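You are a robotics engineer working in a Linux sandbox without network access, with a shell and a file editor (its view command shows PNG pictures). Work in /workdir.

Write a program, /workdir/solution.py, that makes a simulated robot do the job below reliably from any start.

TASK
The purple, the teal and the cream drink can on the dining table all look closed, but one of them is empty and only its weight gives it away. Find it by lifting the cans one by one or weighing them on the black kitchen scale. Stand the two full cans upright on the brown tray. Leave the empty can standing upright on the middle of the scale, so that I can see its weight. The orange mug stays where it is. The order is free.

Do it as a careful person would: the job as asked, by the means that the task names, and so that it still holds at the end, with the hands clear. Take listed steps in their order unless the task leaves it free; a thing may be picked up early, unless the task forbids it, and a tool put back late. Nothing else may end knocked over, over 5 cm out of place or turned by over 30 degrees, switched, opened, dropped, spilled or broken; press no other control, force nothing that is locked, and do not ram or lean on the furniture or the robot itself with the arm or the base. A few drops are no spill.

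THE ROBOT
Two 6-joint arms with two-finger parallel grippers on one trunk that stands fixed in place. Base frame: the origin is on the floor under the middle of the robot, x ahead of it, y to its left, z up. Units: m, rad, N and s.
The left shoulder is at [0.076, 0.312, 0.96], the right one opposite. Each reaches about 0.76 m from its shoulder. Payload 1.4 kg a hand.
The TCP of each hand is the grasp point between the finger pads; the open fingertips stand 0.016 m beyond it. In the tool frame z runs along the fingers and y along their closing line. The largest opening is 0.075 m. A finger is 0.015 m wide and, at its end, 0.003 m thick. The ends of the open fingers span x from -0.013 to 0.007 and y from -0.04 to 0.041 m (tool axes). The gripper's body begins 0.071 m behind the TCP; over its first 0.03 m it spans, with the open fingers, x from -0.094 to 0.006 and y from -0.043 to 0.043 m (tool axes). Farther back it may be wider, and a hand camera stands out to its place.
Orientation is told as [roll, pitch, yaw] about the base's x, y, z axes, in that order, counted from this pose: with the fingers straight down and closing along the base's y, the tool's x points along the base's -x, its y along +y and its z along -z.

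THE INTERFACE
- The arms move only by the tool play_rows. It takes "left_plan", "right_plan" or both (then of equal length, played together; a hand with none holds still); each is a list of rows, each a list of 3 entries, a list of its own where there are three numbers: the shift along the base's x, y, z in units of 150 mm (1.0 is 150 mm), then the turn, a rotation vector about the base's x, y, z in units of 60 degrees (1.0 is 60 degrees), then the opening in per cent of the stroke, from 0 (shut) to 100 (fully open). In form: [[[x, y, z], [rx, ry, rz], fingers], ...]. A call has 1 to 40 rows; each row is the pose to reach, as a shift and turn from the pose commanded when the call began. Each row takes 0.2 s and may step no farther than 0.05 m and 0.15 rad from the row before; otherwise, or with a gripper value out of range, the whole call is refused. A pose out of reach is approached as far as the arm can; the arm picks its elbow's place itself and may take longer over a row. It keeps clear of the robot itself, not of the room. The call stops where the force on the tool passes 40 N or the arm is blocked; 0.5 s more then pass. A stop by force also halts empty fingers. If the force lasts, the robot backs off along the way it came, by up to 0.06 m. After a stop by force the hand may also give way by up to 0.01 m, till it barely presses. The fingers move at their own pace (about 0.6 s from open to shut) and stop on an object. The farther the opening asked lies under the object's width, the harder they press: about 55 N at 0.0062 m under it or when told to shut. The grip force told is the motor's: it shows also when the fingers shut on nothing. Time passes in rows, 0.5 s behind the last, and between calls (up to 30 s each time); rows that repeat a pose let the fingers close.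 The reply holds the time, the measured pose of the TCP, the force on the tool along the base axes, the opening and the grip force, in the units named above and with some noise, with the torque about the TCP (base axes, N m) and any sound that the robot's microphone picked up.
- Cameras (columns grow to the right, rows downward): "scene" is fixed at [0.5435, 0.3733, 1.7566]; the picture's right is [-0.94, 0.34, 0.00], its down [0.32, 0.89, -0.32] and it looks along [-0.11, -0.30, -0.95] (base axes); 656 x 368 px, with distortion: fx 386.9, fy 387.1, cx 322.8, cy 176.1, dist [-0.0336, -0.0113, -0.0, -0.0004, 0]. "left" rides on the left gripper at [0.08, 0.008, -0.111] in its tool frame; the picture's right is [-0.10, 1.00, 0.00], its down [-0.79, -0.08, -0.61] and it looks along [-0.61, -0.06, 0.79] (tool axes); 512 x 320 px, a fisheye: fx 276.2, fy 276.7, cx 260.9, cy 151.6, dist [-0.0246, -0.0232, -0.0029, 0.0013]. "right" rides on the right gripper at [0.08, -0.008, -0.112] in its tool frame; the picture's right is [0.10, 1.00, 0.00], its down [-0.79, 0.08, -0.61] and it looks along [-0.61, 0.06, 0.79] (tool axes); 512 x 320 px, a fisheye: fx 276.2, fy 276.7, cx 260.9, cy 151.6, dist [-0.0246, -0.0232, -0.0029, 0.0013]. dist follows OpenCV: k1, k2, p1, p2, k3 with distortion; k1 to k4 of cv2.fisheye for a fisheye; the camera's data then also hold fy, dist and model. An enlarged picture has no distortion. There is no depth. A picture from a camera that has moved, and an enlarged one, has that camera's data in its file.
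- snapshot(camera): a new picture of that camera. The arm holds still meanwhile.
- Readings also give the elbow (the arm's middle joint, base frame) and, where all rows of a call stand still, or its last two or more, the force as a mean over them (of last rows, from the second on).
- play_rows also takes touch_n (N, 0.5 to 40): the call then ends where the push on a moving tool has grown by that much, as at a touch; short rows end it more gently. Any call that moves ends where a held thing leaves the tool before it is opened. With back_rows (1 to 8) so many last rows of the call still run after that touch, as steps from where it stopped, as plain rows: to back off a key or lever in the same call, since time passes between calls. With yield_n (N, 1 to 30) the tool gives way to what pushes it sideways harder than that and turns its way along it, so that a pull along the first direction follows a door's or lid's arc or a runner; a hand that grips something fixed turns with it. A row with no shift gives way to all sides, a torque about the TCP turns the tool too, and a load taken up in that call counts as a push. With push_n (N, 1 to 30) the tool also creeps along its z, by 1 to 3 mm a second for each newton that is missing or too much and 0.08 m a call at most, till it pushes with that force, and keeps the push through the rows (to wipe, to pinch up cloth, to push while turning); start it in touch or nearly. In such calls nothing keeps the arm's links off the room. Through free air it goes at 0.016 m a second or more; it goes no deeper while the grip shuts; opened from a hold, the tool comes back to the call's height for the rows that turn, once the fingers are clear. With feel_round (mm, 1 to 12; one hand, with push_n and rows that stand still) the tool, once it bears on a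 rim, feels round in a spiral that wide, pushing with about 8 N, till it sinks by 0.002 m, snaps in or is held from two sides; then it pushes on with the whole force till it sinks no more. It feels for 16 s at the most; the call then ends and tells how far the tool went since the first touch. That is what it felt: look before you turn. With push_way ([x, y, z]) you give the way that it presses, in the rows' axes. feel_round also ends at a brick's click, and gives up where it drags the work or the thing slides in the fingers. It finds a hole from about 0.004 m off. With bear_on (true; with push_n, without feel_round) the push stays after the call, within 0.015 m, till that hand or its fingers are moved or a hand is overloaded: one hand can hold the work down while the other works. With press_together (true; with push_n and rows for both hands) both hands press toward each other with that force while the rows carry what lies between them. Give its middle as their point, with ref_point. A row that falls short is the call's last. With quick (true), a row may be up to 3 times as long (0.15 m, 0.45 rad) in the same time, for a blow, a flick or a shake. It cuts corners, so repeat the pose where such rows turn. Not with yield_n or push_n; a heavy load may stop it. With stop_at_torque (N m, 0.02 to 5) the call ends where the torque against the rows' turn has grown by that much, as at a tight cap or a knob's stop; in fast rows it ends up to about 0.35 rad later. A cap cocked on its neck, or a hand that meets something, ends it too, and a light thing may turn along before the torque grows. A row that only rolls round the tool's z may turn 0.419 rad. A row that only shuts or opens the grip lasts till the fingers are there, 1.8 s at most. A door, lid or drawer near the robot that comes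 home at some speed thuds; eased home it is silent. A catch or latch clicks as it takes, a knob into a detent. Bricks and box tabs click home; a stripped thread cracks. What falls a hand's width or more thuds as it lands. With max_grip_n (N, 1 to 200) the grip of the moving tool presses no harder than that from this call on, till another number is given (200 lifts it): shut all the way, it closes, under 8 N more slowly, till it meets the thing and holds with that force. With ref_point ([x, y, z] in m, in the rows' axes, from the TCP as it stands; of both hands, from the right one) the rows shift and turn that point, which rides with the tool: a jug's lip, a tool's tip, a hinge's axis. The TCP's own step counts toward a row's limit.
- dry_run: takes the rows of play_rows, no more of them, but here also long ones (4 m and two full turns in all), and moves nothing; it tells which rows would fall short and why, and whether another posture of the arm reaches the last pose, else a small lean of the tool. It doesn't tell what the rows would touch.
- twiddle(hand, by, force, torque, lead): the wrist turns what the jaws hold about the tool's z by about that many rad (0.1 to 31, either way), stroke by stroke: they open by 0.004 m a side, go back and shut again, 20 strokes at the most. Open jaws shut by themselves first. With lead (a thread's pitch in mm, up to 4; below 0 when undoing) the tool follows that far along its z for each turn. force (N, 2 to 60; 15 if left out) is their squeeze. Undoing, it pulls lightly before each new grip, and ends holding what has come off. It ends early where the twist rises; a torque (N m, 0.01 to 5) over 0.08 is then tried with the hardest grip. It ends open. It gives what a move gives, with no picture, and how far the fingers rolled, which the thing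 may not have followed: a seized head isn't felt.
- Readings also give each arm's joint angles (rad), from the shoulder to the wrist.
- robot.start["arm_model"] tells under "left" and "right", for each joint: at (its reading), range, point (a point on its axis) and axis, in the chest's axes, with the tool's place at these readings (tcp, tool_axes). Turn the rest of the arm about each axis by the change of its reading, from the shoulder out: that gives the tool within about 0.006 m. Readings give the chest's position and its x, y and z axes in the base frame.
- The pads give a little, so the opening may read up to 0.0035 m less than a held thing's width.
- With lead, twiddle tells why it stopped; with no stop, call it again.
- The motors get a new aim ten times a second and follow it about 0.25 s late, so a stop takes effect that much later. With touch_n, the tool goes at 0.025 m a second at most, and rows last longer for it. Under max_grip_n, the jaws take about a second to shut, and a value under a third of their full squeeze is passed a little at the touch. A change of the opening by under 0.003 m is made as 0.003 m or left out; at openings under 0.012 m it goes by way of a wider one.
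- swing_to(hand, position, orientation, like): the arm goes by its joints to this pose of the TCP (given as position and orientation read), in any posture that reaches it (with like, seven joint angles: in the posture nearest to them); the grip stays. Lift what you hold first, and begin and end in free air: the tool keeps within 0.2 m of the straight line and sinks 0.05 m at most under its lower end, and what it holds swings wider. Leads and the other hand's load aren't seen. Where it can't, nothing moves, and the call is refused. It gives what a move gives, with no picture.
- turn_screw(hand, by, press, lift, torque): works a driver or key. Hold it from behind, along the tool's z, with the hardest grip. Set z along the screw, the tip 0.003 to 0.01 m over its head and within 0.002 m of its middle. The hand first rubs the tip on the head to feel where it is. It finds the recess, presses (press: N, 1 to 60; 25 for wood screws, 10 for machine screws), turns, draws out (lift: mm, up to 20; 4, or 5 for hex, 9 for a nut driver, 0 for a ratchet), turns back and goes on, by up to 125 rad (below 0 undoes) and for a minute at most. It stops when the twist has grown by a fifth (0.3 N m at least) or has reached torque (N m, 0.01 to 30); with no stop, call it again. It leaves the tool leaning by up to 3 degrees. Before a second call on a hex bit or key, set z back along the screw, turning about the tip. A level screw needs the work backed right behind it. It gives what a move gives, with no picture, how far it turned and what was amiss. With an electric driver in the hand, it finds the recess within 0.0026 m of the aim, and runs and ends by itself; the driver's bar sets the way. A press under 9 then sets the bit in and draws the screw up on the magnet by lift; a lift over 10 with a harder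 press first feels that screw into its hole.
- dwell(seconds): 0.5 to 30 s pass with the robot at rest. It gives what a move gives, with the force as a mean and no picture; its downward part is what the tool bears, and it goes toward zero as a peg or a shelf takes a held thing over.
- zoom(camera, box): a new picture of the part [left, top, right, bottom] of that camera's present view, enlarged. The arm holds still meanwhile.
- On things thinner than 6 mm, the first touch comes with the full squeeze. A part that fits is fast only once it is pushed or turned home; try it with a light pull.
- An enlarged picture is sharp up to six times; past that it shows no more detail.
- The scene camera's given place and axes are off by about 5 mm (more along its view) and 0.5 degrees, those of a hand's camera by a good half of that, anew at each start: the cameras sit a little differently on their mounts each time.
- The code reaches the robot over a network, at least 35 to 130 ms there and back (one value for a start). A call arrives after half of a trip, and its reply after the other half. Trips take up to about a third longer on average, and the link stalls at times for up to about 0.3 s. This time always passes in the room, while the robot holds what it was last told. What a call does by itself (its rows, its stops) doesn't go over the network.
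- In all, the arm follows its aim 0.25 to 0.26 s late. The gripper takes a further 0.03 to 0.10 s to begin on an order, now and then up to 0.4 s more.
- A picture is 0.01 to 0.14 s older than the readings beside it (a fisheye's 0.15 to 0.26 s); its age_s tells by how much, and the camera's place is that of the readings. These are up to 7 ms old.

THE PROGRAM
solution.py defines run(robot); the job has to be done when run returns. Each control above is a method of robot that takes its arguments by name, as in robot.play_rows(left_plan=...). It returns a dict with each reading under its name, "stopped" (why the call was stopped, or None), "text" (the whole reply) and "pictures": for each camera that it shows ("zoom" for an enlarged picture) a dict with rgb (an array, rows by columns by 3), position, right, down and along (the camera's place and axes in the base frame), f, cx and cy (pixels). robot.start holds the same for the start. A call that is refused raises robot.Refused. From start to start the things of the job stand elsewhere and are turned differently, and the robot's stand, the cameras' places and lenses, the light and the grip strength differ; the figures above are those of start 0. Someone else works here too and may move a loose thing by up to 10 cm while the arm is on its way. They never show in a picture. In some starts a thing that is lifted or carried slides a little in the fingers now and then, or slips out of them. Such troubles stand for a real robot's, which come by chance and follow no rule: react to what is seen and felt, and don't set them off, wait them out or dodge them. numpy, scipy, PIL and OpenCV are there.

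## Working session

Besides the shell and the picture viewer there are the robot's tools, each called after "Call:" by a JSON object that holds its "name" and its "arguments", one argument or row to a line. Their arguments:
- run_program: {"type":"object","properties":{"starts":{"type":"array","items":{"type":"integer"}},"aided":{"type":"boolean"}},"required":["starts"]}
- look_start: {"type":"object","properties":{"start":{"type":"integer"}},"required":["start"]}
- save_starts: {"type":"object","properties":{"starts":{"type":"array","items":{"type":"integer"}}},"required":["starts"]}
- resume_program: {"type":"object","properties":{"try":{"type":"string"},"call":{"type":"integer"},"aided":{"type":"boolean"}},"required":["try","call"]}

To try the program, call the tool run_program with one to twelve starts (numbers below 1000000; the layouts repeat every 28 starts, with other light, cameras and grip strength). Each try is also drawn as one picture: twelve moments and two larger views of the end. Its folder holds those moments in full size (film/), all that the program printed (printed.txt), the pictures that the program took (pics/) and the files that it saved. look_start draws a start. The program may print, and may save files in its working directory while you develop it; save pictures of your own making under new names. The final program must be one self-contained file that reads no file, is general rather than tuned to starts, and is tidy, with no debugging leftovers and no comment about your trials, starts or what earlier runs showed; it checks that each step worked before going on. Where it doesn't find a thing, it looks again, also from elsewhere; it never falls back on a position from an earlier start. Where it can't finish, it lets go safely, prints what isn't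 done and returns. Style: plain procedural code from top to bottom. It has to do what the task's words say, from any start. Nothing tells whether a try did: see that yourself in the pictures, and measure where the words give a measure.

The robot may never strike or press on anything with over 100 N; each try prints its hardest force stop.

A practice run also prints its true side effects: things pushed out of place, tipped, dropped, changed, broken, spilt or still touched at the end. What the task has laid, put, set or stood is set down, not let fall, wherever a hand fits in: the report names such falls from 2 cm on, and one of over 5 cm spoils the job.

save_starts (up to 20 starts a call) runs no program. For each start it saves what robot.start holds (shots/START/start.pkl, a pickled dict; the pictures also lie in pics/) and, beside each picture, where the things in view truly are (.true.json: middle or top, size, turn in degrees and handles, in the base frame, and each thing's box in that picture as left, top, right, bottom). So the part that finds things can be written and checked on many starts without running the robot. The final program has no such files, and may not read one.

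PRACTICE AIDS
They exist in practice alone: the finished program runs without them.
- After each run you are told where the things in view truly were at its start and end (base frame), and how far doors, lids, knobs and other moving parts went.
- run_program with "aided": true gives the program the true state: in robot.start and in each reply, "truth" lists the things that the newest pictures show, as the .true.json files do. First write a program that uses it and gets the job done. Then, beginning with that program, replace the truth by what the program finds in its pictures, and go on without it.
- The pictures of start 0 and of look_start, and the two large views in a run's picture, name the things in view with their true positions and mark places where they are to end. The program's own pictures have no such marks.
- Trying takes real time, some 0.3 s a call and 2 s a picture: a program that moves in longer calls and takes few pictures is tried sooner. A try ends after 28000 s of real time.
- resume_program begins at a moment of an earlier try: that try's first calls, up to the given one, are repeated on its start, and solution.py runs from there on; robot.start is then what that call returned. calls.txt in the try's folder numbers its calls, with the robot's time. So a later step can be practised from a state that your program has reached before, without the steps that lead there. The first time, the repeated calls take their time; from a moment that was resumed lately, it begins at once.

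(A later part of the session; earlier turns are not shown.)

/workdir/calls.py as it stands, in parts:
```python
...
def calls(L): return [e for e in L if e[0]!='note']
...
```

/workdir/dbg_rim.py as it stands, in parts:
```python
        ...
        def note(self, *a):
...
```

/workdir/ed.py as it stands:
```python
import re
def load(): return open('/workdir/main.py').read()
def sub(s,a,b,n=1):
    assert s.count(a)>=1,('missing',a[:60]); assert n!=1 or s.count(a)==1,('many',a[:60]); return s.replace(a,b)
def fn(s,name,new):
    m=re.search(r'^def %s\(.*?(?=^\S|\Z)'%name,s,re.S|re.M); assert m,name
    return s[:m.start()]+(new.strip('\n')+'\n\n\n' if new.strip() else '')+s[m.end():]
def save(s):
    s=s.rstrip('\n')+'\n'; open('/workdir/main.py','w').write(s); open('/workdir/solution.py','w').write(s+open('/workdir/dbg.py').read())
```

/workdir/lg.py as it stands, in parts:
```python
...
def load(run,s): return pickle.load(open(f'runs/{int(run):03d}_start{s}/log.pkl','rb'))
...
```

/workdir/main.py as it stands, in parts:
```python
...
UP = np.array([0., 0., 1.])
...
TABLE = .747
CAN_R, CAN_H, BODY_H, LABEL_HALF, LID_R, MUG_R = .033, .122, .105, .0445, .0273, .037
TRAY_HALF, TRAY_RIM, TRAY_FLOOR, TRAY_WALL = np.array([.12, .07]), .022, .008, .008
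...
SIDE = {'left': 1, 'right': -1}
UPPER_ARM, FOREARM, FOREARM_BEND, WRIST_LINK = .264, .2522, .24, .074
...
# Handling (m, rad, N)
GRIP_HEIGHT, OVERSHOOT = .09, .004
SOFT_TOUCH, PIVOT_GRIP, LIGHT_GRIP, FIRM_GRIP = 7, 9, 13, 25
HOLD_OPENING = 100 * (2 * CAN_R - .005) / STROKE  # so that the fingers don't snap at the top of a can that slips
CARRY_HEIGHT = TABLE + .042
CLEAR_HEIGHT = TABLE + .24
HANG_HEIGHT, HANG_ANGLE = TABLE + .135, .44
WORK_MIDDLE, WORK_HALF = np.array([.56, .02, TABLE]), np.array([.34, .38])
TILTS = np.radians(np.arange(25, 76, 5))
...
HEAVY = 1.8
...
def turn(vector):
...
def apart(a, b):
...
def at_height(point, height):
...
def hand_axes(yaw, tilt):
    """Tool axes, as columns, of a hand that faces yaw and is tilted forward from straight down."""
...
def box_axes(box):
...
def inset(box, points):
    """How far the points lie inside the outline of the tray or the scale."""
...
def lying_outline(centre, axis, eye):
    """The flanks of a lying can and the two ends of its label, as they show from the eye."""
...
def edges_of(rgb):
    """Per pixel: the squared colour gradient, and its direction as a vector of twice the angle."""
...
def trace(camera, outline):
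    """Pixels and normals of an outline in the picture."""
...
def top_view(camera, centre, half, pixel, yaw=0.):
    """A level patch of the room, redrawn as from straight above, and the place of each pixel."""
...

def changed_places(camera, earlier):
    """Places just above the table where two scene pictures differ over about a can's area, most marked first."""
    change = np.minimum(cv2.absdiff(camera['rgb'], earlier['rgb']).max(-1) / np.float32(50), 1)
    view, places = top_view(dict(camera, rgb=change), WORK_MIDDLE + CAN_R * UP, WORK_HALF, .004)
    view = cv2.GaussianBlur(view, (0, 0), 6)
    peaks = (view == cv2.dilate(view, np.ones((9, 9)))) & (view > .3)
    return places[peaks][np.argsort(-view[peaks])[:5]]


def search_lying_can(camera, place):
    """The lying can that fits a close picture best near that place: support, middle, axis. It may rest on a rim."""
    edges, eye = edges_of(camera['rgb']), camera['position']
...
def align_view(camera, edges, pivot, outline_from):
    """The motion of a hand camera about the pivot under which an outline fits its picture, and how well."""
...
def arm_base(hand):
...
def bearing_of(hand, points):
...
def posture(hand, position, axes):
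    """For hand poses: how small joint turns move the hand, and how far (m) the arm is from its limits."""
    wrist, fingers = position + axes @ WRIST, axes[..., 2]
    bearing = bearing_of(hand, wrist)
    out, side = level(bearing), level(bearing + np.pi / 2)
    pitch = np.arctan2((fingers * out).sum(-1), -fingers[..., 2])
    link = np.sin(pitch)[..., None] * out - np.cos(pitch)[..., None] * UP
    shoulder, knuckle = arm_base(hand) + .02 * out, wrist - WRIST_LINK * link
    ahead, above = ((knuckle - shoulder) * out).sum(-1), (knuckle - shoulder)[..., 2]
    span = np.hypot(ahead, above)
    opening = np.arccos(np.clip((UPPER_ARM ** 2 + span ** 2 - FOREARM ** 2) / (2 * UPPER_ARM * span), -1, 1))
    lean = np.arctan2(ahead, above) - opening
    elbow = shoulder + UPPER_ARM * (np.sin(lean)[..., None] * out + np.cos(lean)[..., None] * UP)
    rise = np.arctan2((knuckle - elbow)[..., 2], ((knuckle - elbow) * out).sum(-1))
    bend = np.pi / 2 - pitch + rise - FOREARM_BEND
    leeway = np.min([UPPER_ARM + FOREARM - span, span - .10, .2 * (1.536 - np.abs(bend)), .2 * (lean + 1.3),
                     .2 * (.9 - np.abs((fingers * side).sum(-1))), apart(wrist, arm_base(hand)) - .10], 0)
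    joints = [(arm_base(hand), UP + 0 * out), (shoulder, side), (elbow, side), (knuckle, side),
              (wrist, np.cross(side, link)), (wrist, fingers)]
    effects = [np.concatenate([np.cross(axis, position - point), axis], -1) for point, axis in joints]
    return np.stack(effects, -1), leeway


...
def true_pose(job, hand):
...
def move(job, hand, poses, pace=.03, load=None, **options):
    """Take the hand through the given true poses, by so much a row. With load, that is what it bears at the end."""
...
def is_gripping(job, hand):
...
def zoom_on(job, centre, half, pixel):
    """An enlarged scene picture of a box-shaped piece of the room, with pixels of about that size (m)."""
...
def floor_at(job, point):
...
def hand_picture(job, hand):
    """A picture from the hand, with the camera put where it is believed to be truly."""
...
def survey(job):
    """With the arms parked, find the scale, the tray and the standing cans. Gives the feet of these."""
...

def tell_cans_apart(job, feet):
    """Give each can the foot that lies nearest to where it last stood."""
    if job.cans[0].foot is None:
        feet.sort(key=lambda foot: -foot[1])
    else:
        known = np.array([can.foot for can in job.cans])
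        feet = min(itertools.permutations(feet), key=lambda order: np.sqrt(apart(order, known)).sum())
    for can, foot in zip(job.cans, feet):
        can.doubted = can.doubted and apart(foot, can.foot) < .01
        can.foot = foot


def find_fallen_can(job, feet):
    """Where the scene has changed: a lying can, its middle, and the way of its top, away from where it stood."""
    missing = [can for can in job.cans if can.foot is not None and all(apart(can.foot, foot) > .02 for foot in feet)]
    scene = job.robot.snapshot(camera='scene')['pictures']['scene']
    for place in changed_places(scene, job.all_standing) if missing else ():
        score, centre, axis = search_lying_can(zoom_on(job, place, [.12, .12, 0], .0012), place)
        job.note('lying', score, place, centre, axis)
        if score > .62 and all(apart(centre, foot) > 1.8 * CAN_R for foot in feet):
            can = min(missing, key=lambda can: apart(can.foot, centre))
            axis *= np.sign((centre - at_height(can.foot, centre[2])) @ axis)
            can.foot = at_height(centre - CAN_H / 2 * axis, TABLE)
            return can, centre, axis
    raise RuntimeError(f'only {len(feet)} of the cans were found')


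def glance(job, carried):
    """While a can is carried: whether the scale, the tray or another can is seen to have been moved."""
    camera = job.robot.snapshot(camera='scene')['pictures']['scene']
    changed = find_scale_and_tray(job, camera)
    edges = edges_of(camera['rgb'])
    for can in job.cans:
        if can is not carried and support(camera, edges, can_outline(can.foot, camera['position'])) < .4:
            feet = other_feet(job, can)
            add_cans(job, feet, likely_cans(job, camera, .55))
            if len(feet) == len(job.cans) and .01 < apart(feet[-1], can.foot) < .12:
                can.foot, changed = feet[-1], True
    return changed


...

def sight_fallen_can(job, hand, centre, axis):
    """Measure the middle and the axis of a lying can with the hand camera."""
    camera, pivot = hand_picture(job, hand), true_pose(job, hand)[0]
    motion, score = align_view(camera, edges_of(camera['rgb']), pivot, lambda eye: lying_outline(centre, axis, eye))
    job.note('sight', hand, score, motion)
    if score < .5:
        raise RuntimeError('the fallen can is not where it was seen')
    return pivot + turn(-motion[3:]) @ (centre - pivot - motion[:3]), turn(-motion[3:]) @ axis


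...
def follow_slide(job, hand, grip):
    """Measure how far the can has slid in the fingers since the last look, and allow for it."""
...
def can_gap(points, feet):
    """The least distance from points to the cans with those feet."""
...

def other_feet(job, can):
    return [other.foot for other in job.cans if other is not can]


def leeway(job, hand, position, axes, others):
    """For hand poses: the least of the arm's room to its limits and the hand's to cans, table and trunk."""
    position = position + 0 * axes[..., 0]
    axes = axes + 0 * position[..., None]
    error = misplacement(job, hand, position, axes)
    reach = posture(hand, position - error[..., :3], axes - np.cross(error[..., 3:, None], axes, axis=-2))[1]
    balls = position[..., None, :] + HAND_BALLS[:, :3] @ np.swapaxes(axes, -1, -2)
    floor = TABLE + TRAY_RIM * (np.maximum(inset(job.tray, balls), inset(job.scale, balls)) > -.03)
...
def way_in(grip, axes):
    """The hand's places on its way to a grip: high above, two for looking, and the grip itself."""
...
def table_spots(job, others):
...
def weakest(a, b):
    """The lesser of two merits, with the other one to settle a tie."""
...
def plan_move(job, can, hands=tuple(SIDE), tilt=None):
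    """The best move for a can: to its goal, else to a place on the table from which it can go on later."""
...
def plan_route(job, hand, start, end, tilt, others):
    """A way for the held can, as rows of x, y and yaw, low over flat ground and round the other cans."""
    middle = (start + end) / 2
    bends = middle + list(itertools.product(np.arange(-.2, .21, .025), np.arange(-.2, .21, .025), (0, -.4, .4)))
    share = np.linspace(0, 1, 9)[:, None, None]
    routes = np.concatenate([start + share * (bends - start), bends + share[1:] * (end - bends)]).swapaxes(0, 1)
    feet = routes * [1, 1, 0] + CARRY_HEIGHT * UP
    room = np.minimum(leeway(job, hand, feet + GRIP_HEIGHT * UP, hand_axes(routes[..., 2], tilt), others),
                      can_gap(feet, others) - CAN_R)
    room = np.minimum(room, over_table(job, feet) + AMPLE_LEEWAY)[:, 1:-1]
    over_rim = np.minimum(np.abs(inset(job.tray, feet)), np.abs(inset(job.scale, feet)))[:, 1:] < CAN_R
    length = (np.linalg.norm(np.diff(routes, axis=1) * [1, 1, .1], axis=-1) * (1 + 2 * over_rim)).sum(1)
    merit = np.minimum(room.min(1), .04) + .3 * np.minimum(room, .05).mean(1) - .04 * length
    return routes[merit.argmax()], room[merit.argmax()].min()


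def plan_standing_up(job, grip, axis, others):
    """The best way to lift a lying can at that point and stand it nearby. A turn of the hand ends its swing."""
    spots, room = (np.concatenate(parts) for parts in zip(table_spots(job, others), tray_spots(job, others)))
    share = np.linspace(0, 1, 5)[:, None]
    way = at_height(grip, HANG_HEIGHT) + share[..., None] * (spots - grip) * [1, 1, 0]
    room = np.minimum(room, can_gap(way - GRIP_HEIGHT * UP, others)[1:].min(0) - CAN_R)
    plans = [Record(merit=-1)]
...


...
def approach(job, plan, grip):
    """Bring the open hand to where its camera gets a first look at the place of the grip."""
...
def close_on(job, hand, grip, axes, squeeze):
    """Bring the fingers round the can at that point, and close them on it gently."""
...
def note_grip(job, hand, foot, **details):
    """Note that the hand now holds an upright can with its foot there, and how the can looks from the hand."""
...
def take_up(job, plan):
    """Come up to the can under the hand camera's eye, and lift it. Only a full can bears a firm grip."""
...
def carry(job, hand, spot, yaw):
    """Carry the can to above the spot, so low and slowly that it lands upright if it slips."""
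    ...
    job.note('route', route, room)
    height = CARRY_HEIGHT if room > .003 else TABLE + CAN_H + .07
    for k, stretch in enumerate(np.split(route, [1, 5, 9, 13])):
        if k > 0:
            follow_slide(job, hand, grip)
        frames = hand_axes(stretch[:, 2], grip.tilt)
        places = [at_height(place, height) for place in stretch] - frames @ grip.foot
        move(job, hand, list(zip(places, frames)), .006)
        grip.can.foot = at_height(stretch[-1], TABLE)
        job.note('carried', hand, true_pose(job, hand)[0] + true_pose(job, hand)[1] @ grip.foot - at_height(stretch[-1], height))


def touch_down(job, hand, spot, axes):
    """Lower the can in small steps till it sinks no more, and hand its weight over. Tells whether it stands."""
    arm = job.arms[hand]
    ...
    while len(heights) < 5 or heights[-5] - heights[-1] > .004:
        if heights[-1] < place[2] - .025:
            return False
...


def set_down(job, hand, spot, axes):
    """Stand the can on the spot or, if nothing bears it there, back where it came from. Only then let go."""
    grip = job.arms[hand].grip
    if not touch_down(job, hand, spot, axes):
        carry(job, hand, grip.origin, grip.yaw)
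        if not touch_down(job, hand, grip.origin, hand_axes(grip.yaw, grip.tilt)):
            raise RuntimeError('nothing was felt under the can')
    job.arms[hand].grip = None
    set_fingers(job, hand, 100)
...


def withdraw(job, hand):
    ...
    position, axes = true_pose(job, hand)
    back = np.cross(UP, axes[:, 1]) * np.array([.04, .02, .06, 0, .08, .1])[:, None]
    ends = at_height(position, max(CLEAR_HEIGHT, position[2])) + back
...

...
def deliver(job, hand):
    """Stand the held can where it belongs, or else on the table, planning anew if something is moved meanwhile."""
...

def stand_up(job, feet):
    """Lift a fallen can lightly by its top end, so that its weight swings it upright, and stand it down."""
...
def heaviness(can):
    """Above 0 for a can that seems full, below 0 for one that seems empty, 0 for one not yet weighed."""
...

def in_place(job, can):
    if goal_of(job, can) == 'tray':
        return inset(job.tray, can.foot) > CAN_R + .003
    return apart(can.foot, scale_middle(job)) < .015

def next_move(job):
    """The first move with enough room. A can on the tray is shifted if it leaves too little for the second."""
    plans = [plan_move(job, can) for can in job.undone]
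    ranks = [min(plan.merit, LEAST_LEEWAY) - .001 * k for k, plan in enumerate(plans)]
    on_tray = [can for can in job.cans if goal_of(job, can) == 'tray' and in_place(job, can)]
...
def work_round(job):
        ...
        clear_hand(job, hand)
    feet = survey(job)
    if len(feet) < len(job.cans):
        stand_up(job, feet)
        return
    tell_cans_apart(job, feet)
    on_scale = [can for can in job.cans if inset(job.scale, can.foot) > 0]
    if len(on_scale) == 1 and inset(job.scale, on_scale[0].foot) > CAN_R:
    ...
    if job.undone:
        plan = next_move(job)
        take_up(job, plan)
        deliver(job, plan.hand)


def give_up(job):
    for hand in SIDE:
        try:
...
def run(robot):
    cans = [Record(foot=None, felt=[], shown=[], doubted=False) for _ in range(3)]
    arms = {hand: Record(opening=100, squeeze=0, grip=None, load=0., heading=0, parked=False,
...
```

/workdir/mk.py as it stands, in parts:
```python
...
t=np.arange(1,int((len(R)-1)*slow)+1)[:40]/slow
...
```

View /workdir/runs/037_start246/film/03_48s.png

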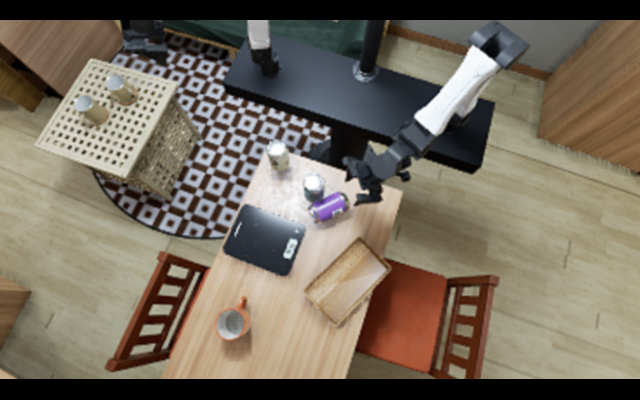

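```bash
cd /workdir && cat mk.py; echo ------; cat mk2.py; echo -----; cat dbg.py; python - <<'E'
from calls import *
C=calls(load(37,246))
for n in (28,30):
    print(C[n][1]['left_plan'][:8]); print(C[n][2]['text'][:900]); print([t for t in C[n][2]['truth'] if t['name'].endswith(' can')])
E
sed -n 26,34p runs/037_start246/calls.txt | cut -c1-200
```

```text
import sys,numpy as np
from calls import *
# mk.py RUN START CALL UNDER(mm or 0) SLOW DZ(mm) [ROT deg]
run,s,n,under,slow,dz=sys.argv[1],sys.argv[2],int(sys.argv[3]),float(sys.argv[4]),float(sys.argv[5]),float(sys.argv[6])
rot=np.radians(float(sys.argv[7])) if len(sys.argv)>7 else 0
C=calls(load(run,s)); kw=C[n][1]; h='left' if 'left_plan' in kw else 'right'
R=np.array([[0]*6]+[list(r[0])+list(r[1]) for r in kw[h+'_plan']],float)
R[:,:2]=R[:,:2]@np.array([[np.cos(rot),np.sin(rot)],[-np.sin(rot),np.cos(rot)]])
t=np.arange(1,int((len(R)-1)*slow)+1)[:40]/slow
R=np.stack([np.interp(t,np.arange(len(R)),R[:,k]) for k in range(6)],1)
open('solution.py','w').write(f'''import numpy as np
H={h!r}; R={R.round(5).tolist()}
def can(r):
    p=np.array(r[H+'_position'])
    t=min([t for t in r['truth'] if t['name'].endswith(' can')],key=lambda t:np.linalg.norm(t['centre']-p))
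    print('t%.1f'%r['time_s'],r[H+'_position'],r[H+'_grip_width'],r[H+'_gripper_force'],t['centre'],t.get('tilt'),(r.get('stopped') or '')[8:36])
def run(robot):
    r=robot.start; o=0
    if {under}: o=100*(r[H+'_grip_width']-{under}/1e3)/.075
    if {under} or {dz}:
        r=robot.play_rows(**{{H+'_plan':[[[0,0,k/4*{dz}/150],[0,0,0],o] for k in (1,2,3,4)]}}); can(r)
    r=robot.play_rows(**{{H+'_plan':[[x[:3],x[3:],o] for x in R]}}); can(r)
    can(robot.dwell(seconds=1.))
''')
------
import sys
sq,t0,t1,gh=map(float,sys.argv[1:5])
open('solution.py','w').write(open('main.py').read().replace('def run(robot)','def run0(robot)')+f'''

def run(robot):
    class R:
        start=dict(left_position=[0.3103, 0.1223, 0.971],left_orientation=[-0.013, 0.0, 0.0]); Refused=robot.Refused
        play_rows=staticmethod(robot.play_rows); dwell=staticmethod(robot.dwell)
    err=np.array([-0.0027,0.0071,0.0034,0.0162,0.0335,-0.0294,0.0040,0.0086,0.0018])
    job=Record(robot=R,reading=robot.start,arms=dict(left=Record(opening=100,squeeze=0,grip=None,load=0.,heading=0,parked=True,looks=[],errors=err)),note=lambda *a:0)
    def show(k):
        r=job.reading; p=true_pose(job,'left')[0]
        t=min([t for t in r['truth'] if t['name'].endswith(' can')],key=lambda t:np.linalg.norm(t['centre']-p))
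        print(k,p.round(3),r['left_grip_width'],r['left_gripper_force'],t['centre'],t['tilt'])
    a=level(np.radians(196.)); c=np.array([.449,.088,.78]); g=c+({gh}-.061)*a; yaw=np.radians(16.)
    ax=hand_axes(yaw,np.radians({t0}))
    swing(job,'left',bearing_of('left',g))
    move(job,'left',[(g+.17*UP,ax)]); settle(job,'left',g-.06*ax[:,2],ax); move(job,'left',[(g,ax)],.005); show('at')
    set_fingers(job,'left',0,7); set_fingers(job,'left',HOLD_OPENING,{sq}); show('grip')
    for k in range(1,5):
        move(job,'left',[(g+.025*k*UP,ax)],.005,load=min(3.5,1.2*k)); show(k)
    move(job,'left',[(g+.1*UP,hand_axes(yaw,np.radians({t1})))],.005); show('turned')
    set_fingers(job,'left',HOLD_OPENING,25); show('firm')
''')
-----


# ================= practice wrapper
_run = run
def run(robot):
    import pickle, traceback, copy
    log = []
    class Spy:
        start = robot.start
        Refused = robot.Refused
        def note(self, *a): log.append(('note', copy.deepcopy(a)))
        def __getattr__(self, name):
            def call(**kw):
                r = getattr(robot, name)(**kw); log.append((name, kw, r)); return r
            return call
    log.append(('start', {}, robot.start))
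    try: _run(Spy())
    except Exception: print(traceback.format_exc()[-900:])
    finally: pickle.dump(log, open('log.pkl', 'wb'))
[[[np.float64(-0.00043166620860681887), np.float64(0.0010786338607661253), np.float64(0.024427278159965145)], [np.float64(-0.003486594195856298), np.float64(0.002829304447689642), np.float64(-0.0011341958926148797)], 81.33333333333334], [[np.float64(0.0003027531406093904), np.float64(0.003654205013255557), np.float64(0.048536476173333676)], [np.float64(-0.0059294700110980505), np.float64(0.005067701288371645), np.float64(-0.0011195602566720622)], 81.33333333333334]]
time_s: 44.8
left_position: [0.3496, 0.095, 0.8852]
left_orientation: [-0.04, -0.806, -0.873]
left_force: [-3.9, 0.9, -6.4]
left_wrist_torque: [0.04, -0.14, 0.05]
left_grip_width: 0.0653
left_gripper_force: 21.6
left_joint angles: [0.51, -0.038, 0.0, 2.429, -0.01, 1.272, -0.26]
left_elbow: [0.0679, 0.295, 1.2239]
right_position: [0.229, -0.5348, 1.0272]
right_orientation: [-0.009, -0.352, -0.941]
right_force: [-0.1, 1.5, -0.9]
right_wrist_torque: [-0.02, 0.04, -0.08]
right_grip_width: 0.075
right_gripper_force: 0.1
right_joint angles: [-0.942, -0.077, 0.0, 1.71, 1.157, 1.578, -0.002]
right_elbow: [0.0599, -0.3, 1.2229]
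left joints allow a turn about the tool's z of: [1.745, -2.443]
chest position: [0.0001, 0.0, 0.9601]
chest axes: [[1.0, 0.0, 0.0], [0.0, 1.0, 0.0], [0.0, 0.0, 1.0]]
[{'name': 'drink can', 'centre': [0.347, 0.104, 0.85], 'size': [0.066, 0.066, 0.122], 'yaw': 33.0, 'tilt': 1, 'foot_top_z': [0.788, 0.911]}, {'name': 'drink can', 'centre': [0.324, -0.167, 0.808], 'size': [0.066, 0.066, 0.122], 'yaw': 63.0, 'tilt': 0, 'foot_top_z': [0.747, 0.869]}, {'name': 'empty can', 'centre': [0.387, -0.011, 0.808], 'size': [0.066, 0.066, 0.122], 'yaw': 147.0, 'tilt': 0, 'foot_top_z': [0.747, 0.869]}]
[[[np.float64(0.04399286888500454), np.float64(0.0196094691467939), np.float64(-0.03930184815594169)], [np.float64(0.009530535487408613), np.float64(0.008796062791148453), np.float64(0.019720074027678433)], 81.33333333333334], [[np.float64(0.09199875577126132), np.float64(0.029779883453168583), np.float64(-0.03614026408942467)], [np.float64(0.009774346569891007), np.float64(0.00233568023086963), np.float64(0.036591090938089536)], 81.33333333333334], [[np.float64(0.1318209453101973), np.float64(0.039720963723936444), np.float64(-0.036492248867943694)], [np.float64(0.009905932923992418), np.float64(0.0011599490655447022), np.float64(0.050955582089761746)], 81.33333333333334], [[np.float64(0.17077556791180196), np.float64(0.05010000429552484), np.float64(-0.03745107250427292)], [np.float64(0.010351694193102588), np.float64(0.0005975564351842206), np.float64(0.06532369046051595)], 81.33333333333334], [[np.float64(0.20971121864085915), np.float64(0.060466459027985246), np.float64(-0.03838068429752037)], [np.float64(0.010789036838597194), np.float64(4.096063546423227e-05), np.float64(0.07969532427618324)], 81.33333333333334], [[np.float64(0.24862830550593407), np.float64(0.0708206737523), np.float64(-0.03928149169084927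)], [np.float64(0.011218221752524696), np.float64(-0.0005100384721766399), np.float64(0.09407039300523272)], 81.33333333333334], [[np.float64(0.2825589054958653), np.float64(0.08001422662163456), np.float64(-0.038434276913874806)], [np.float64(0.011484305981674162), np.float64(-0.0009255640218631873), np.float64(0.10680600651141177)], 81.33333333333334], [[np.float64(0.31647541140140734), np.float64(0.08919864092051047), np.float64(-0.03756644926566689)], [np.float64(0.011744639348294743), np.float64(-0.001336909101372649), np.float64(0.11954414109136668)], 81.33333333333334]]
time_s: 46.6
left_position: [0.3814, 0.0915, 0.8994]
left_orientation: [-0.005, -0.874, -0.852]
left_force: [-0.2, -0.3, -1.1]
left_wrist_torque: [-0.03, -0.01, 0.03]
left_grip_width: 0.0615
left_gripper_force: 0.1
left_joint angles: [0.478, 0.003, 0.0, 2.37, -0.07, 1.281, -0.248]
left_elbow: [0.0789, 0.2901, 1.224]
right_position: [0.2291, -0.5347, 1.0272]
right_orientation: [-0.009, -0.352, -0.941]
right_force: [0.8, 0.5, -0.2]
right_wrist_torque: [-0.02, -0.03, 0.0]
right_grip_width: 0.075
right_gripper_force: 0.0
right_joint angles: [-0.941, -0.079, 0.0, 1.71, 1.157, 1.58, 0.0]
right_elbow: [0.0599, -0.3, 1.2229]
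left joints allow a turn about the tool's z of: [1.745, -2.269]
chest position: [0.0001, 0.0, 0.9601]
chest axes: [[1.0, 0.0, 0.0], [0.0, 1.0, 0.0], [0.0, 0.0, 1.0]]
stopped in row 4 (left hand): the held thing left the tool; the commanded pose is now the measured one
[{'name': 'drink can', 'centre': [0.42, 0.04, 0.78], 'size': [0.066, 0.066, 0.122], 'yaw': 47.0, 'tilt': 90, 'foot_top_z': [0.739, 0.821]}, {'name': 'drink can', 'centre': [0.324, -0.167, 0.808], 'size': [0.066, 0.066, 0.122], 'yaw': 63.0, 'tilt': 0, 'foot_top_z': [0.747, 0.869]}, {'name': 'empty can', 'centre': [0.386, -0.022, 0.808], 'size': [0.066, 0.066, 0.122], 'yaw': 133.0, 'tilt': 1, 'foot_top_z': [0.747, 0.87]}]
26 42.6 s play_rows
27 42.7 s snapshot
28 44.8 s play_rows
29 44.9 s snapshot
30 46.6 s play_rows
31 48.2 s play_rows
32 50.0 s play_rows
33 51.3 s play_rows
34 52.9 s play_rows
```

```bash
cd /workdir && cat > mk3.py <<'E'
import sys,numpy as np
from calls import *
# mk3.py RUN START CALL ROWS_PER_CALL OPENING DZ(mm) NROWS
run,s,n,per,o,dz,tot=sys.argv[1],sys.argv[2],int(sys.argv[3]),int(sys.argv[4]),float(sys.argv[5]),float(sys.argv[6]),int(sys.argv[7])
C=calls(load(run,s)); kw=C[n][1]; h='left' if 'left_plan' in kw else 'right'
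R=np.array([[0]*6]+[list(r[0])+list(r[1]) for r in kw[h+'_plan']],float)[:tot+1]
open('solution.py','w').write(f'''import numpy as np
H={h!r}; R=np.array({R.round(5).tolist()})
def can(r):
    p=np.array(r[H+'_position'])
    t=min([t for t in r['truth'] if t['name']=='drink can'],key=lambda t:np.linalg.norm(t['centre']-p))
    print('t%.1f'%r['time_s'],r[H+'_position'],r[H+'_grip_width'],r[H+'_gripper_force'],t['centre'],t.get('tilt'),(r.get('stopped') or '')[8:36])
    return r
def run(robot):
    if {dz}: can(robot.play_rows(**{{H+'_plan':[[[0,0,k/4*{dz}/150],[0,0,0],{o}] for k in (1,2,3,4)]}}))
    for k in range(0,len(R)-1,{per}):
        r=can(robot.play_rows(**{{H+'_plan':[[list(x[:3]),list(x[3:]),{o}] for x in R[k+1:k+1+{per}]-R[k]]}}))
        if r['stopped']: break
    can(robot.dwell(seconds=1.))
''')
E
python mk3.py 37 246 30 1 81.3333 0 7
```

```text
(no output)
```

Call:
{"name": "resume_program", "arguments": {
  "try": "037_start246",
  "call": 29,
  "aided": true
}}

```text
start 246: the program ran to its end; ended at 52 s after 8 calls; force stops 0; side effects: none; picture: runs/038_start246/film.png
truly, at the start (base frame, m): drink can middle [0.347, 0.104, 0.808], turned 33.0 degrees; amenity tray middle [0.606, 0.166, 0.758], turned -26.0 degrees; drink can middle [0.324, -0.167, 0.808], turned 63.0 degrees; empty can middle [0.387, -0.011, 0.808], turned 147.0 degrees; kitchen scale pan top [0.58, -0.131, 0.765], turned 180.0 degrees; kitchen scale tare button middle [0.525, -0.027, 0.766], slid to -0.0 (shut 0.0, open 0.002); kitchen scale middle [0.58, -0.113, 0.756], turned 180.0 degrees
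truly, at the end (base frame, m): drink can middle [0.386, 0.111, 0.808], turned 31.0 degrees; amenity tray middle [0.606, 0.166, 0.758], turned -26.0 degrees; drink can middle [0.324, -0.167, 0.808], turned 63.0 degrees; empty can middle [0.387, -0.011, 0.808], turned 147.0 degrees; kitchen scale pan top [0.58, -0.131, 0.765], turned 180.0 degrees; kitchen scale tare button middle [0.525, -0.027, 0.766], slid to -0.0 (shut 0.0, open 0.002); kitchen scale middle [0.58, -0.113, 0.756], turned 180.0 degrees
truly, parts that move: kitchen scale tare button slides from 0 (shut) to 2 (open) mm: -0 at the start, -0 to -0 on the way, -0 at the end
t45.6 [0.3541, 0.0972, 0.8834] 0.0653 21.3 [0.351, 0.106, 0.847] 1 
t46.4 [0.3598, 0.0971, 0.8845] 0.0653 20.7 [0.357, 0.106, 0.849] 1 
t47.2 [0.365, 0.0989, 0.883] 0.0653 21.0 [0.362, 0.108, 0.847] 1 
t47.9 [0.3721, 0.1005, 0.8835] 0.0653 21.1 [0.369, 0.109, 0.848] 1 
t48.7 [0.3769, 0.1013, 0.8831] 0.0653 20.9 [0.374, 0.11, 0.847] 1 
t49.5 [0.3819, 0.1031, 0.8822] 0.0653 20.7 [0.378, 0.112, 0.846] 1 
t50.3 [0.3938, 0.1, 0.888] 0.0657 0.1 [0.397, 0.1, 0.812] 14 
t51.8 [0.3963, 0.0987, 0.8903] 0.0615 0.0 [0.386, 0.111, 0.808] 0
```

```bash
cd /workdir && python mk3.py 37 246 30 27 81.3333 -14 27
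```

```text
(no output)
```

Call:
{"name": "resume_program", "arguments": {
  "try": "037_start246",
  "call": 29,
  "aided": true
}}

```text
start 246: the program ran to its end; ended at 51 s after 3 calls; force stops 0; side effects: none; picture: runs/039_start246/film.png
truly, at the start (base frame, m): drink can middle [0.347, 0.104, 0.808], turned 33.0 degrees; amenity tray middle [0.606, 0.166, 0.758], turned -26.0 degrees; drink can middle [0.324, -0.167, 0.808], turned 63.0 degrees; empty can middle [0.387, -0.011, 0.808], turned 147.0 degrees; kitchen scale pan top [0.58, -0.131, 0.765], turned 180.0 degrees; kitchen scale tare button middle [0.525, -0.027, 0.766], slid to -0.0 (shut 0.0, open 0.002); kitchen scale middle [0.58, -0.113, 0.756], turned 180.0 degrees
truly, at the end (base frame, m): drink can middle [0.406, 0.107, 0.808], turned 48.0 degrees; amenity tray middle [0.606, 0.166, 0.758], turned -26.0 degrees; drink can middle [0.324, -0.167, 0.808], turned 63.0 degrees; empty can middle [0.387, -0.011, 0.808], turned 147.0 degrees; kitchen scale pan top [0.58, -0.131, 0.765], turned 180.0 degrees; kitchen scale tare button middle [0.525, -0.027, 0.766], slid to -0.0 (shut 0.0, open 0.002); kitchen scale middle [0.58, -0.113, 0.756], turned 180.0 degrees
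truly, parts that move: kitchen scale tare button slides from 0 (shut) to 2 (open) mm: -0 at the start, -0 to -0 on the way, -0 at the end
t46.2 [0.3515, 0.0927, 0.8801] 0.0653 21.9 [0.35, 0.103, 0.845] 2 
t49.6 [0.4211, 0.0985, 0.8882] 0.0615 0.2 [0.406, 0.107, 0.808] 0 in row 12 (left hand): the h
t51.2 [0.4211, 0.0985, 0.8882] 0.0615 0.0 [0.406, 0.107, 0.808] 0
```

```bash
cd /workdir && cp main.py exp/main_pivot.py && cat > e21.py <<'E'
from ed import *
s=load()
s=sub(s,"""GRIP_HEIGHT, OVERSHOOT = .09, .004
SOFT_TOUCH, PIVOT_GRIP, LIGHT_GRIP, FIRM_GRIP = 7, 9, 13, 25""","""GRIP_HEIGHT, LYING_GRIP, OVERSHOOT = .09, .07, .004
SOFT_TOUCH, LIGHT_GRIP, FIRM_GRIP = 7, 13, 25""")
s=sub(s,"""CARRY_HEIGHT = TABLE + .042
CLEAR_HEIGHT = TABLE + .24
HANG_HEIGHT, HANG_ANGLE = TABLE + .135, .44
""","""LOW_CARRY, RIM_CARRY, HIGH_CARRY = TABLE + .028, TABLE + .042, TABLE + CAN_H + .07
TURN_HEIGHT, CLEAR_HEIGHT = TABLE + .125, TABLE + .24
""")
s=fn(s,'changed_places','''
def changed_places(camera, earlier):
    """Places just above the table where two scene pictures differ over about a can's area, most marked first."""
    change = np.minimum(cv2.absdiff(camera['rgb'], earlier['rgb']).max(-1) / np.float32(50), 1)
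    view, places = top_view(dict(camera, rgb=change), WORK_MIDDLE + CAN_R * UP, WORK_HALF, .004)
    view = cv2.GaussianBlur(view, (0, 0), 6)
    while view.max() > .3:
        place = places.reshape(-1, 3)[view.argmax()]
        view[apart(places, place) < .05] = 0
        yield place
''')
s=sub(s,"""    leeway = np.min([UPPER_ARM + FOREARM - span, span - .10, .2 * (1.536 - np.abs(bend)), .2 * (lean + 1.3),
                     .2 * (.9 - np.abs((fingers * side).sum(-1))), apart(wrist, arm_base(hand)) - .10], 0)
""","""    roll = np.arccos(np.clip((np.cross(side, link) * axes[..., 0]).sum(-1), -1, 1))
    leeway = np.min([UPPER_ARM + FOREARM - span, span - .10, apart(wrist, arm_base(hand)) - .10,
                     .2 * (lean + 1.3), .2 * (1.536 - np.abs(bend)), .2 * (.9 - np.abs((fingers * side).sum(-1))),
                     .2 * (2.06 - roll)], 0)
""")
s=fn(s,'tell_cans_apart','''
def find_fallen_cans(job, feet):
    """Look for lying cans where the scene has changed. Adds the places under them to the feet, and gives their axes."""
    axes = []
    if len(feet) < len(job.cans) and job.cans[0].foot is not None:
        scene = job.robot.snapshot(camera='scene')['pictures']['scene']
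        for place in itertools.islice(changed_places(scene, job.all_standing), 12):
            score, centre, axis = search_lying_can(zoom_on(job, place, [.12, .12, 0], .0012), place)
            job.note('lying', score, place, centre, axis)
            if score > .62 and all(apart(centre, foot) > 1.8 * CAN_R for foot in feet):
                feet.append(centre - CAN_R * UP)
                axes.append(axis)
            if len(feet) == len(job.cans):
                break
    return axes


def is_lying(can):
    return can.axis[2] < .7


def tell_cans_apart(job, feet):
    """Give each can the place nearest to where it last was. A can that has toppled has its top away from there."""
    axes = len(feet) * [UP] + find_fallen_cans(job, feet)
    if len(feet) < len(job.cans):
        raise RuntimeError(f'only {len(feet)} of the cans were found')
    if job.cans[0].foot is None:
        order = np.argsort([-foot[1] for foot in feet])
    else:
        gaps = np.sqrt([apart(feet, can.foot) for can in job.cans])
        order = min(itertools.permutations(range(len(feet))), key=lambda order: np.trace(gaps[:, order]))
    for can, k in zip(job.cans, order):
        can.doubted = can.doubted and apart(feet[k], can.foot) < .01
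        top = UP if axes[k] is UP else can.axis if is_lying(can) else feet[k] - can.foot
        can.foot, can.axis = feet[k], axes[k] if axes[k] @ top > 0 else -axes[k]
''')
s=fn(s,'find_fallen_can','')
s=fn(s,'sight_fallen_can','''
def sight_fallen_can(job, hand, can):
    """Measure a lying can with the hand camera. Gives the point at which to grip it."""
    camera, pivot = hand_picture(job, hand), true_pose(job, hand)[0]
    motion, score = align_view(camera, edges_of(camera['rgb']), pivot,
                               lambda eye: lying_outline(can.foot + CAN_R * UP, can.axis, eye))
    job.note('sight', hand, score, motion)
    if score < .5:
        raise RuntimeError('the fallen can is not where it was seen')
    return pivot + turn(-motion[3:]) @ (lying_grip(can) - pivot - motion[:3])
''')
s=fn(s,'other_feet','''
def other_feet(job, can):
    """The other cans as obstacles. A lying one counts as a row of standing ones, sunk down to its height."""
    feet = []
    for other in job.cans:
        if other is not can and is_lying(other):
            feet += [other.foot + along * other.axis - (CAN_H - 2 * CAN_R) * UP for along in (-.04, 0, .04)]
        elif other is not can:
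            feet.append(other.foot)
    return feet
''')
s=sub(s,"feet = routes * [1, 1, 0] + CARRY_HEIGHT * UP","feet = routes * [1, 1, 0] + LOW_CARRY * UP")
s=fn(s,'plan_standing_up','''
def lying_grip(can):
    return can.foot + CAN_R * UP + (LYING_GRIP - CAN_H / 2) * can.axis


def plan_turning(job, can, rise):
    """The best way to grip a lying can, turn its top up to that angle, and put it down on the table near an arm."""
    others, grip = other_feet(job, can), lying_grip(can)
    spots, room = table_spots(job, others)
    height = LYING_GRIP if rise else CAN_R
    share = np.linspace(0, 1, 7)[:, None, None]
    way = at_height(grip, TURN_HEIGHT) + share[..., None] * (spots - grip)[:, None] * [1, 1, 0]
    room = np.minimum(room[:, None] - .03 * np.cos(rise), can_gap(way - LYING_GRIP * UP, others)[2:].min(0) - .05)
    plans = [Record(merit=-1)]
    for hand, facing, tilt in itertools.product(SIDE, (1, -1), np.radians(np.arange(-35, 46, 10))):
        yaw = np.arctan2(*(facing * can.axis)[1::-1])
        axes = hand_axes(yaw, tilt)
        here = min(leeway(job, hand, place, axes, others) for place in way_in(grip + TRAY_RIM * UP, axes))
        if here > 0 and len(spots):
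            swerve = (yaw - bearing_of(hand, grip) + np.pi) % (2 * np.pi) - np.pi
            yaws = bearing_of(hand, way) + swerve + share * (np.radians(np.arange(-100, 101, 20)) - swerve)
            tilts = tilt + share * facing * (rise - np.arcsin(can.axis[2]))
            frames = hand_axes(yaws, tilts)
            there = np.minimum(leeway(job, hand, way, frames, others).min(0),
                               leeway(job, hand, spots[:, None] + height * UP, frames[-1], others))
            length = apart(spots, grip) + 4 * np.cos(rise) * np.maximum(apart(spots, arm_base(hand)) - .35, 0)
            merit = weakest(here, weakest(there, room)) - .01 * length[:, None] - .001 * np.abs(yaws[-1] - yaws[0])
            k, j = np.unravel_index(merit.argmax(), merit.shape)
            plans.append(Record(can=can, hand=hand, yaw=yaw, tilt=tilt, way=list(zip(way[:, k, 0], frames[:, k, j])),
                                spot=spots[k], end_yaw=yaws[-1, k, j], end_tilt=tilts[-1, 0, 0], height=height,
                                merit=merit[k, j]))
    return max(plans, key=lambda plan: plan.merit)


def plan_righting(job, can):
    """Stand a lying can up if an arm can do that from here, else lay it down where there is more room for it."""
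    plan = plan_turning(job, can, np.pi / 2)
    return plan if plan.merit > 0 else plan_turning(job, can, 0)
''')
s=sub(s,"""    height = CARRY_HEIGHT if room > .003 else TABLE + CAN_H + .07
    for k, stretch in enumerate(np.split(route, [1, 5, 9, 13])):
        if k > 0:
            follow_slide(job, hand, grip)
        frames = hand_axes(stretch[:, 2], grip.tilt)
        places = [at_height(place, height) for place in stretch] - frames @ grip.foot
        move(job, hand, list(zip(places, frames)), .006)
        grip.can.foot = at_height(stretch[-1], TABLE)
        job.note('carried', hand, true_pose(job, hand)[0] + true_pose(job, hand)[1] @ grip.foot - at_height(stretch[-1], height))
""","""    near_rim = np.maximum(inset(job.tray, route), inset(job.scale, route)) > -2 * CAN_R
    heights = np.maximum(np.where(near_rim, RIM_CARRY, LOW_CARRY), HIGH_CARRY if room < .003 else 0)
    feet, frames = np.c_[route[:, :2], heights], hand_axes(route[:, 2], grip.tilt)
    for stretch in np.split(np.arange(len(route)), [1, 5, 9, 13]):
        if stretch[0] > 0:
            follow_slide(job, hand, grip)
        move(job, hand, [(feet[k] - frames[k] @ grip.foot, frames[k]) for k in stretch], .006)
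        grip.can.foot = at_height(feet[stretch[-1]], TABLE)
        job.note('carried', hand, true_pose(job, hand)[0] + true_pose(job, hand)[1] @ grip.foot - feet[stretch[-1]])
""")
s=sub(s,'''def touch_down(job, hand, spot, axes):
    """Lower the can in small steps till it sinks no more, and hand its weight over. Tells whether it stands."""''','''def touch_down(job, hand, spot, axes, depth):
    """Lower the can in small steps till it sinks no more, and hand its weight over. False if it sinks by depth."""''')
s=sub(s,"if heights[-1] < place[2] - .025:","if heights[-1] < place[2] - depth:")
s=sub(s,"""    if not touch_down(job, hand, spot, axes):
        carry(job, hand, grip.origin, grip.yaw)
        if not touch_down(job, hand, grip.origin, hand_axes(grip.yaw, grip.tilt)):
            raise RuntimeError('nothing was felt under the can')
""","""    if not touch_down(job, hand, spot, axes, .025):
        carry(job, hand, grip.origin, grip.yaw)
        touch_down(job, hand, grip.origin, hand_axes(grip.yaw, grip.tilt), GRIP_HEIGHT)
""")
s=sub(s,"    back = np.cross(UP, axes[:, 1]) * np.array([.04, .02, .06, 0, .08, .1])[:, None]","    back = np.cross(axes[:, 1], UP) * np.sign(axes[2, 0]) * np.array([.04, .02, .06, 0, .08, .1])[:, None]")
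s=fn(s,'stand_up','''
def turn_fallen_can(job, plan):
    """Grip a lying can near its middle, turn it as planned, and put it down. After a stop, put it down as it is."""
    hand, can = plan.hand, plan.can
    job.note('standup', hand, np.degrees([plan.yaw, plan.tilt, plan.end_yaw, plan.end_tilt]), plan.spot, plan.merit)
    axes = hand_axes(plan.yaw, plan.tilt)
    approach(job, plan, lying_grip(can))
    grip = sight_fallen_can(job, hand, can)
    close_on(job, hand, grip, axes, FIRM_GRIP if heaviness(can) > .5 else LIGHT_GRIP)
    axis = axes.T @ can.axis
    try:
        move(job, hand, [(at_height(grip, TURN_HEIGHT), axes)], .006, load=HEAVY * (1 + np.sign(heaviness(can))))
        for pose in plan.way[1:]:
            move(job, hand, [pose], .008)
    finally:
        position, axes = true_pose(job, hand)
        can.foot, can.axis = at_height(position, floor_at(job, position)), axes @ axis
        if is_gripping(job, hand):
            note_grip(job, hand, position - plan.height * UP,
                      can=can, origin=plan.spot, yaw=plan.end_yaw, tilt=plan.end_tilt)
            set_down(job, hand, can.foot, axes)
''')
s=sub(s,"""def in_place(job, can):
""","""def in_place(job, can):
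    if is_lying(can):
        return False
""")
s=sub(s,"    plans = [plan_move(job, can) for can in job.undone]\n","    plans = [plan_righting(job, can) for can in job.undone if is_lying(can)]\n    plans += [plan_move(job, can) for can in job.undone if not is_lying(can)]\n")
s=sub(s,"""    feet = survey(job)
    if len(feet) < len(job.cans):
        stand_up(job, feet)
        return
    tell_cans_apart(job, feet)
""","""    tell_cans_apart(job, survey(job))
""")
s=sub(s,"""        plan = next_move(job)
        take_up(job, plan)
        deliver(job, plan.hand)
""","""        plan = next_move(job)
        if is_lying(plan.can):
            turn_fallen_can(job, plan)
        else:
            take_up(job, plan)
            deliver(job, plan.hand)
""")
s=sub(s,"Record(foot=None, felt=[], shown=[], doubted=False)","Record(foot=None, axis=UP, felt=[], shown=[], doubted=False)")
save(s)
E
python e21.py && python -c "import main" && grep -n "CARRY_HEIGHT\|HANG_\|PIVOT" main.py; cat > pt.py <<'E'
# offline: plan righting for lying cans in logged layouts
import main as M, numpy as np, time, sys
from lg import *
R=M.Record
def mkjob(run,s):
    L=load(run,s); st=L[0][2]; T=st['truth']
    tr=[t for t in T if 'tray' in t['name']][0]; sc=[t for t in T if t['name']=='kitchen scale'][0]
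    tray=R(centre=M.at_height(tr['centre'],M.TABLE+M.TRAY_RIM),yaw=np.radians(tr['yaw']),half=M.TRAY_HALF)
    scale=R(centre=M.at_height(sc['centre'],M.TABLE+M.SCALE_TOP),yaw=np.radians(sc['yaw']-90),half=M.SCALE_HALF)
    cans=[R(foot=M.at_height(t['centre'],M.TABLE),axis=M.UP,felt=[],shown=[],doubted=False,name=t['name']) for t in T if t['name'].endswith(' can')]
    job=R(robot=R(start=st),reading=st,arms={h:R(errors=np.zeros(9)) for h in M.SIDE},cans=cans,tray=tray,scale=scale,table_points=[c.foot for c in cans],note=lambda *a:0)
    import itertools
    for box,sg in itertools.product((tray,scale),itertools.product((-1,1),repeat=2)): job.table_points.append(box.centre+(box.half-.03)*sg@M.box_axes(box))
    return job,L
def desc(p): return 'none' if p.merit==-1 else '%s h%.0f yaw %.0f tilt %.0f -> %.0f %.0f at %s m %.0f'%(p.hand,p.height*1e3,*np.degrees([p.yaw,p.tilt,p.end_yaw,p.end_tilt]),p.spot[:2],p.merit*1e3)
if __name__=='__main__':
  for s in range(240,250):
    job,L=mkjob(37,s)
    for i,e in enumerate(L):
        if e[0]=='note' and e[1][0]=='standup':
            _,_,c,a=e[1]
            T=[x for x in L[:i] if x[0]!='note' and 'truth' in x[2]][-1][2]['truth']
            for can,t in zip(job.cans,[t for t in T if t['name'].endswith(' can')]):
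                can.foot=M.at_height(t['centre'],M.TABLE); can.axis=M.UP
                if t['tilt']>45: can.foot=c-M.CAN_R*M.UP; can.axis=a; me=can
            t0=time.time(); p=M.plan_righting(job,me); print(s,c,a,desc(p),'%.1fs'%(time.time()-t0)); break
E
python pt.py
```

```text
240 [0.38  0.076 0.785] [-0.991  0.061 -0.117] left h70 yaw -4 tilt 35 -> 62 -62 at [0.34 0.08] m 7 0.3s
241 [0.636 0.188 0.788] [ 0.808  0.555 -0.196] left h33 yaw 35 tilt 45 -> 36 56 at [0.38 0.16] m 4 0.3s
242 [0.419 0.093 0.784] [-0.991  0.104 -0.09 ] left h70 yaw -6 tilt 45 -> 69 -50 at [0.36 0.12] m 29 0.3s
243 [0.394 0.205 0.784] [-0.996  0.014 -0.09 ] left h70 yaw -1 tilt 35 -> 83 -60 at [0.38 0.2 ] m 5 0.2s
245 [0.661 0.228 0.783] [ 0.991 -0.1   -0.086] left h33 yaw -6 tilt 45 -> 4 50 at [0.42 0.2 ] m 16 0.4s
246 [0.425 0.04  0.784] [ 0.74  -0.666  0.09 ] none 0.2s
247 [0.347 0.177 0.783] [-0.972  0.222 -0.075] left h70 yaw -13 tilt 25 -> 82 -69 at [0.36 0.2 ] m 1 0.2s
248 [0.425 0.143 0.783] [-0.984 -0.164 -0.071] left h70 yaw 9 tilt 35 -> 55 -59 at [0.32 0.18] m 14 0.3s
249 [0.458 0.029 0.785] [-0.927 -0.35  -0.136] left h70 yaw 21 tilt 45 -> 66 -53 at [0.44 0.04] m 10 0.3s
```

```bash
cd /workdir && python -c "import main" && grep -n "def turn_fallen_can\|def plan_turning\|def plan_righting\|def find_fallen_cans\|LOW_CARRY" main.py && python - <<'E'
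from lg import *
for s in range(240,250):
    L=load(37,s)
    for i,e in enumerate(L):
        if e[0]=='note' and e[1][0]=='standup':
            _,_,c,a=e[1]
            T=[x for x in L[:i] if x[0]!='note' and 'truth' in x[2]][-1][2]['truth']
            print(s,c,a,[(t['centre'],t['tilt']) for t in T if t['name'].endswith(' can') and t['tilt']>45]); break
E
```

```text
39:LOW_CARRY, RIM_CARRY, HIGH_CARRY = TABLE + .028, TABLE + .042, TABLE + CAN_H + .07
701:def find_fallen_cans(job, feet):
967:    feet = routes * [1, 1, 0] + LOW_CARRY * UP
981:def plan_turning(job, can, rise):
1010:def plan_righting(job, can):
1096:    heights = np.maximum(np.where(near_rim, RIM_CARRY, LOW_CARRY), HIGH_CARRY if room < .003 else 0)
1171:def turn_fallen_can(job, plan):
240 [0.38  0.076 0.785] [-0.991  0.061 -0.117] [([0.38, 0.07, 0.78], 90)]
241 [0.636 0.188 0.788] [ 0.808  0.555 -0.196] [([0.645, 0.192, 0.785], 90)]
242 [0.419 0.093 0.784] [-0.991  0.104 -0.09 ] [([0.414, 0.095, 0.78], 90)]
243 [0.394 0.205 0.784] [-0.996  0.014 -0.09 ] [([0.387, 0.2, 0.78], 90)]
245 [0.661 0.228 0.783] [ 0.991 -0.1   -0.086] [([0.656, 0.222, 0.785], 90)]
246 [0.425 0.04  0.784] [ 0.74  -0.666  0.09 ] [([0.42, 0.04, 0.78], 90)]
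247 [0.347 0.177 0.783] [-0.972  0.222 -0.075] [([0.347, 0.187, 0.78], 90)]
248 [0.425 0.143 0.783] [-0.984 -0.164 -0.071] [([0.434, 0.15, 0.78], 90)]
249 [0.458 0.029 0.785] [-0.927 -0.35  -0.136] [([0.463, 0.027, 0.78], 90)]
```

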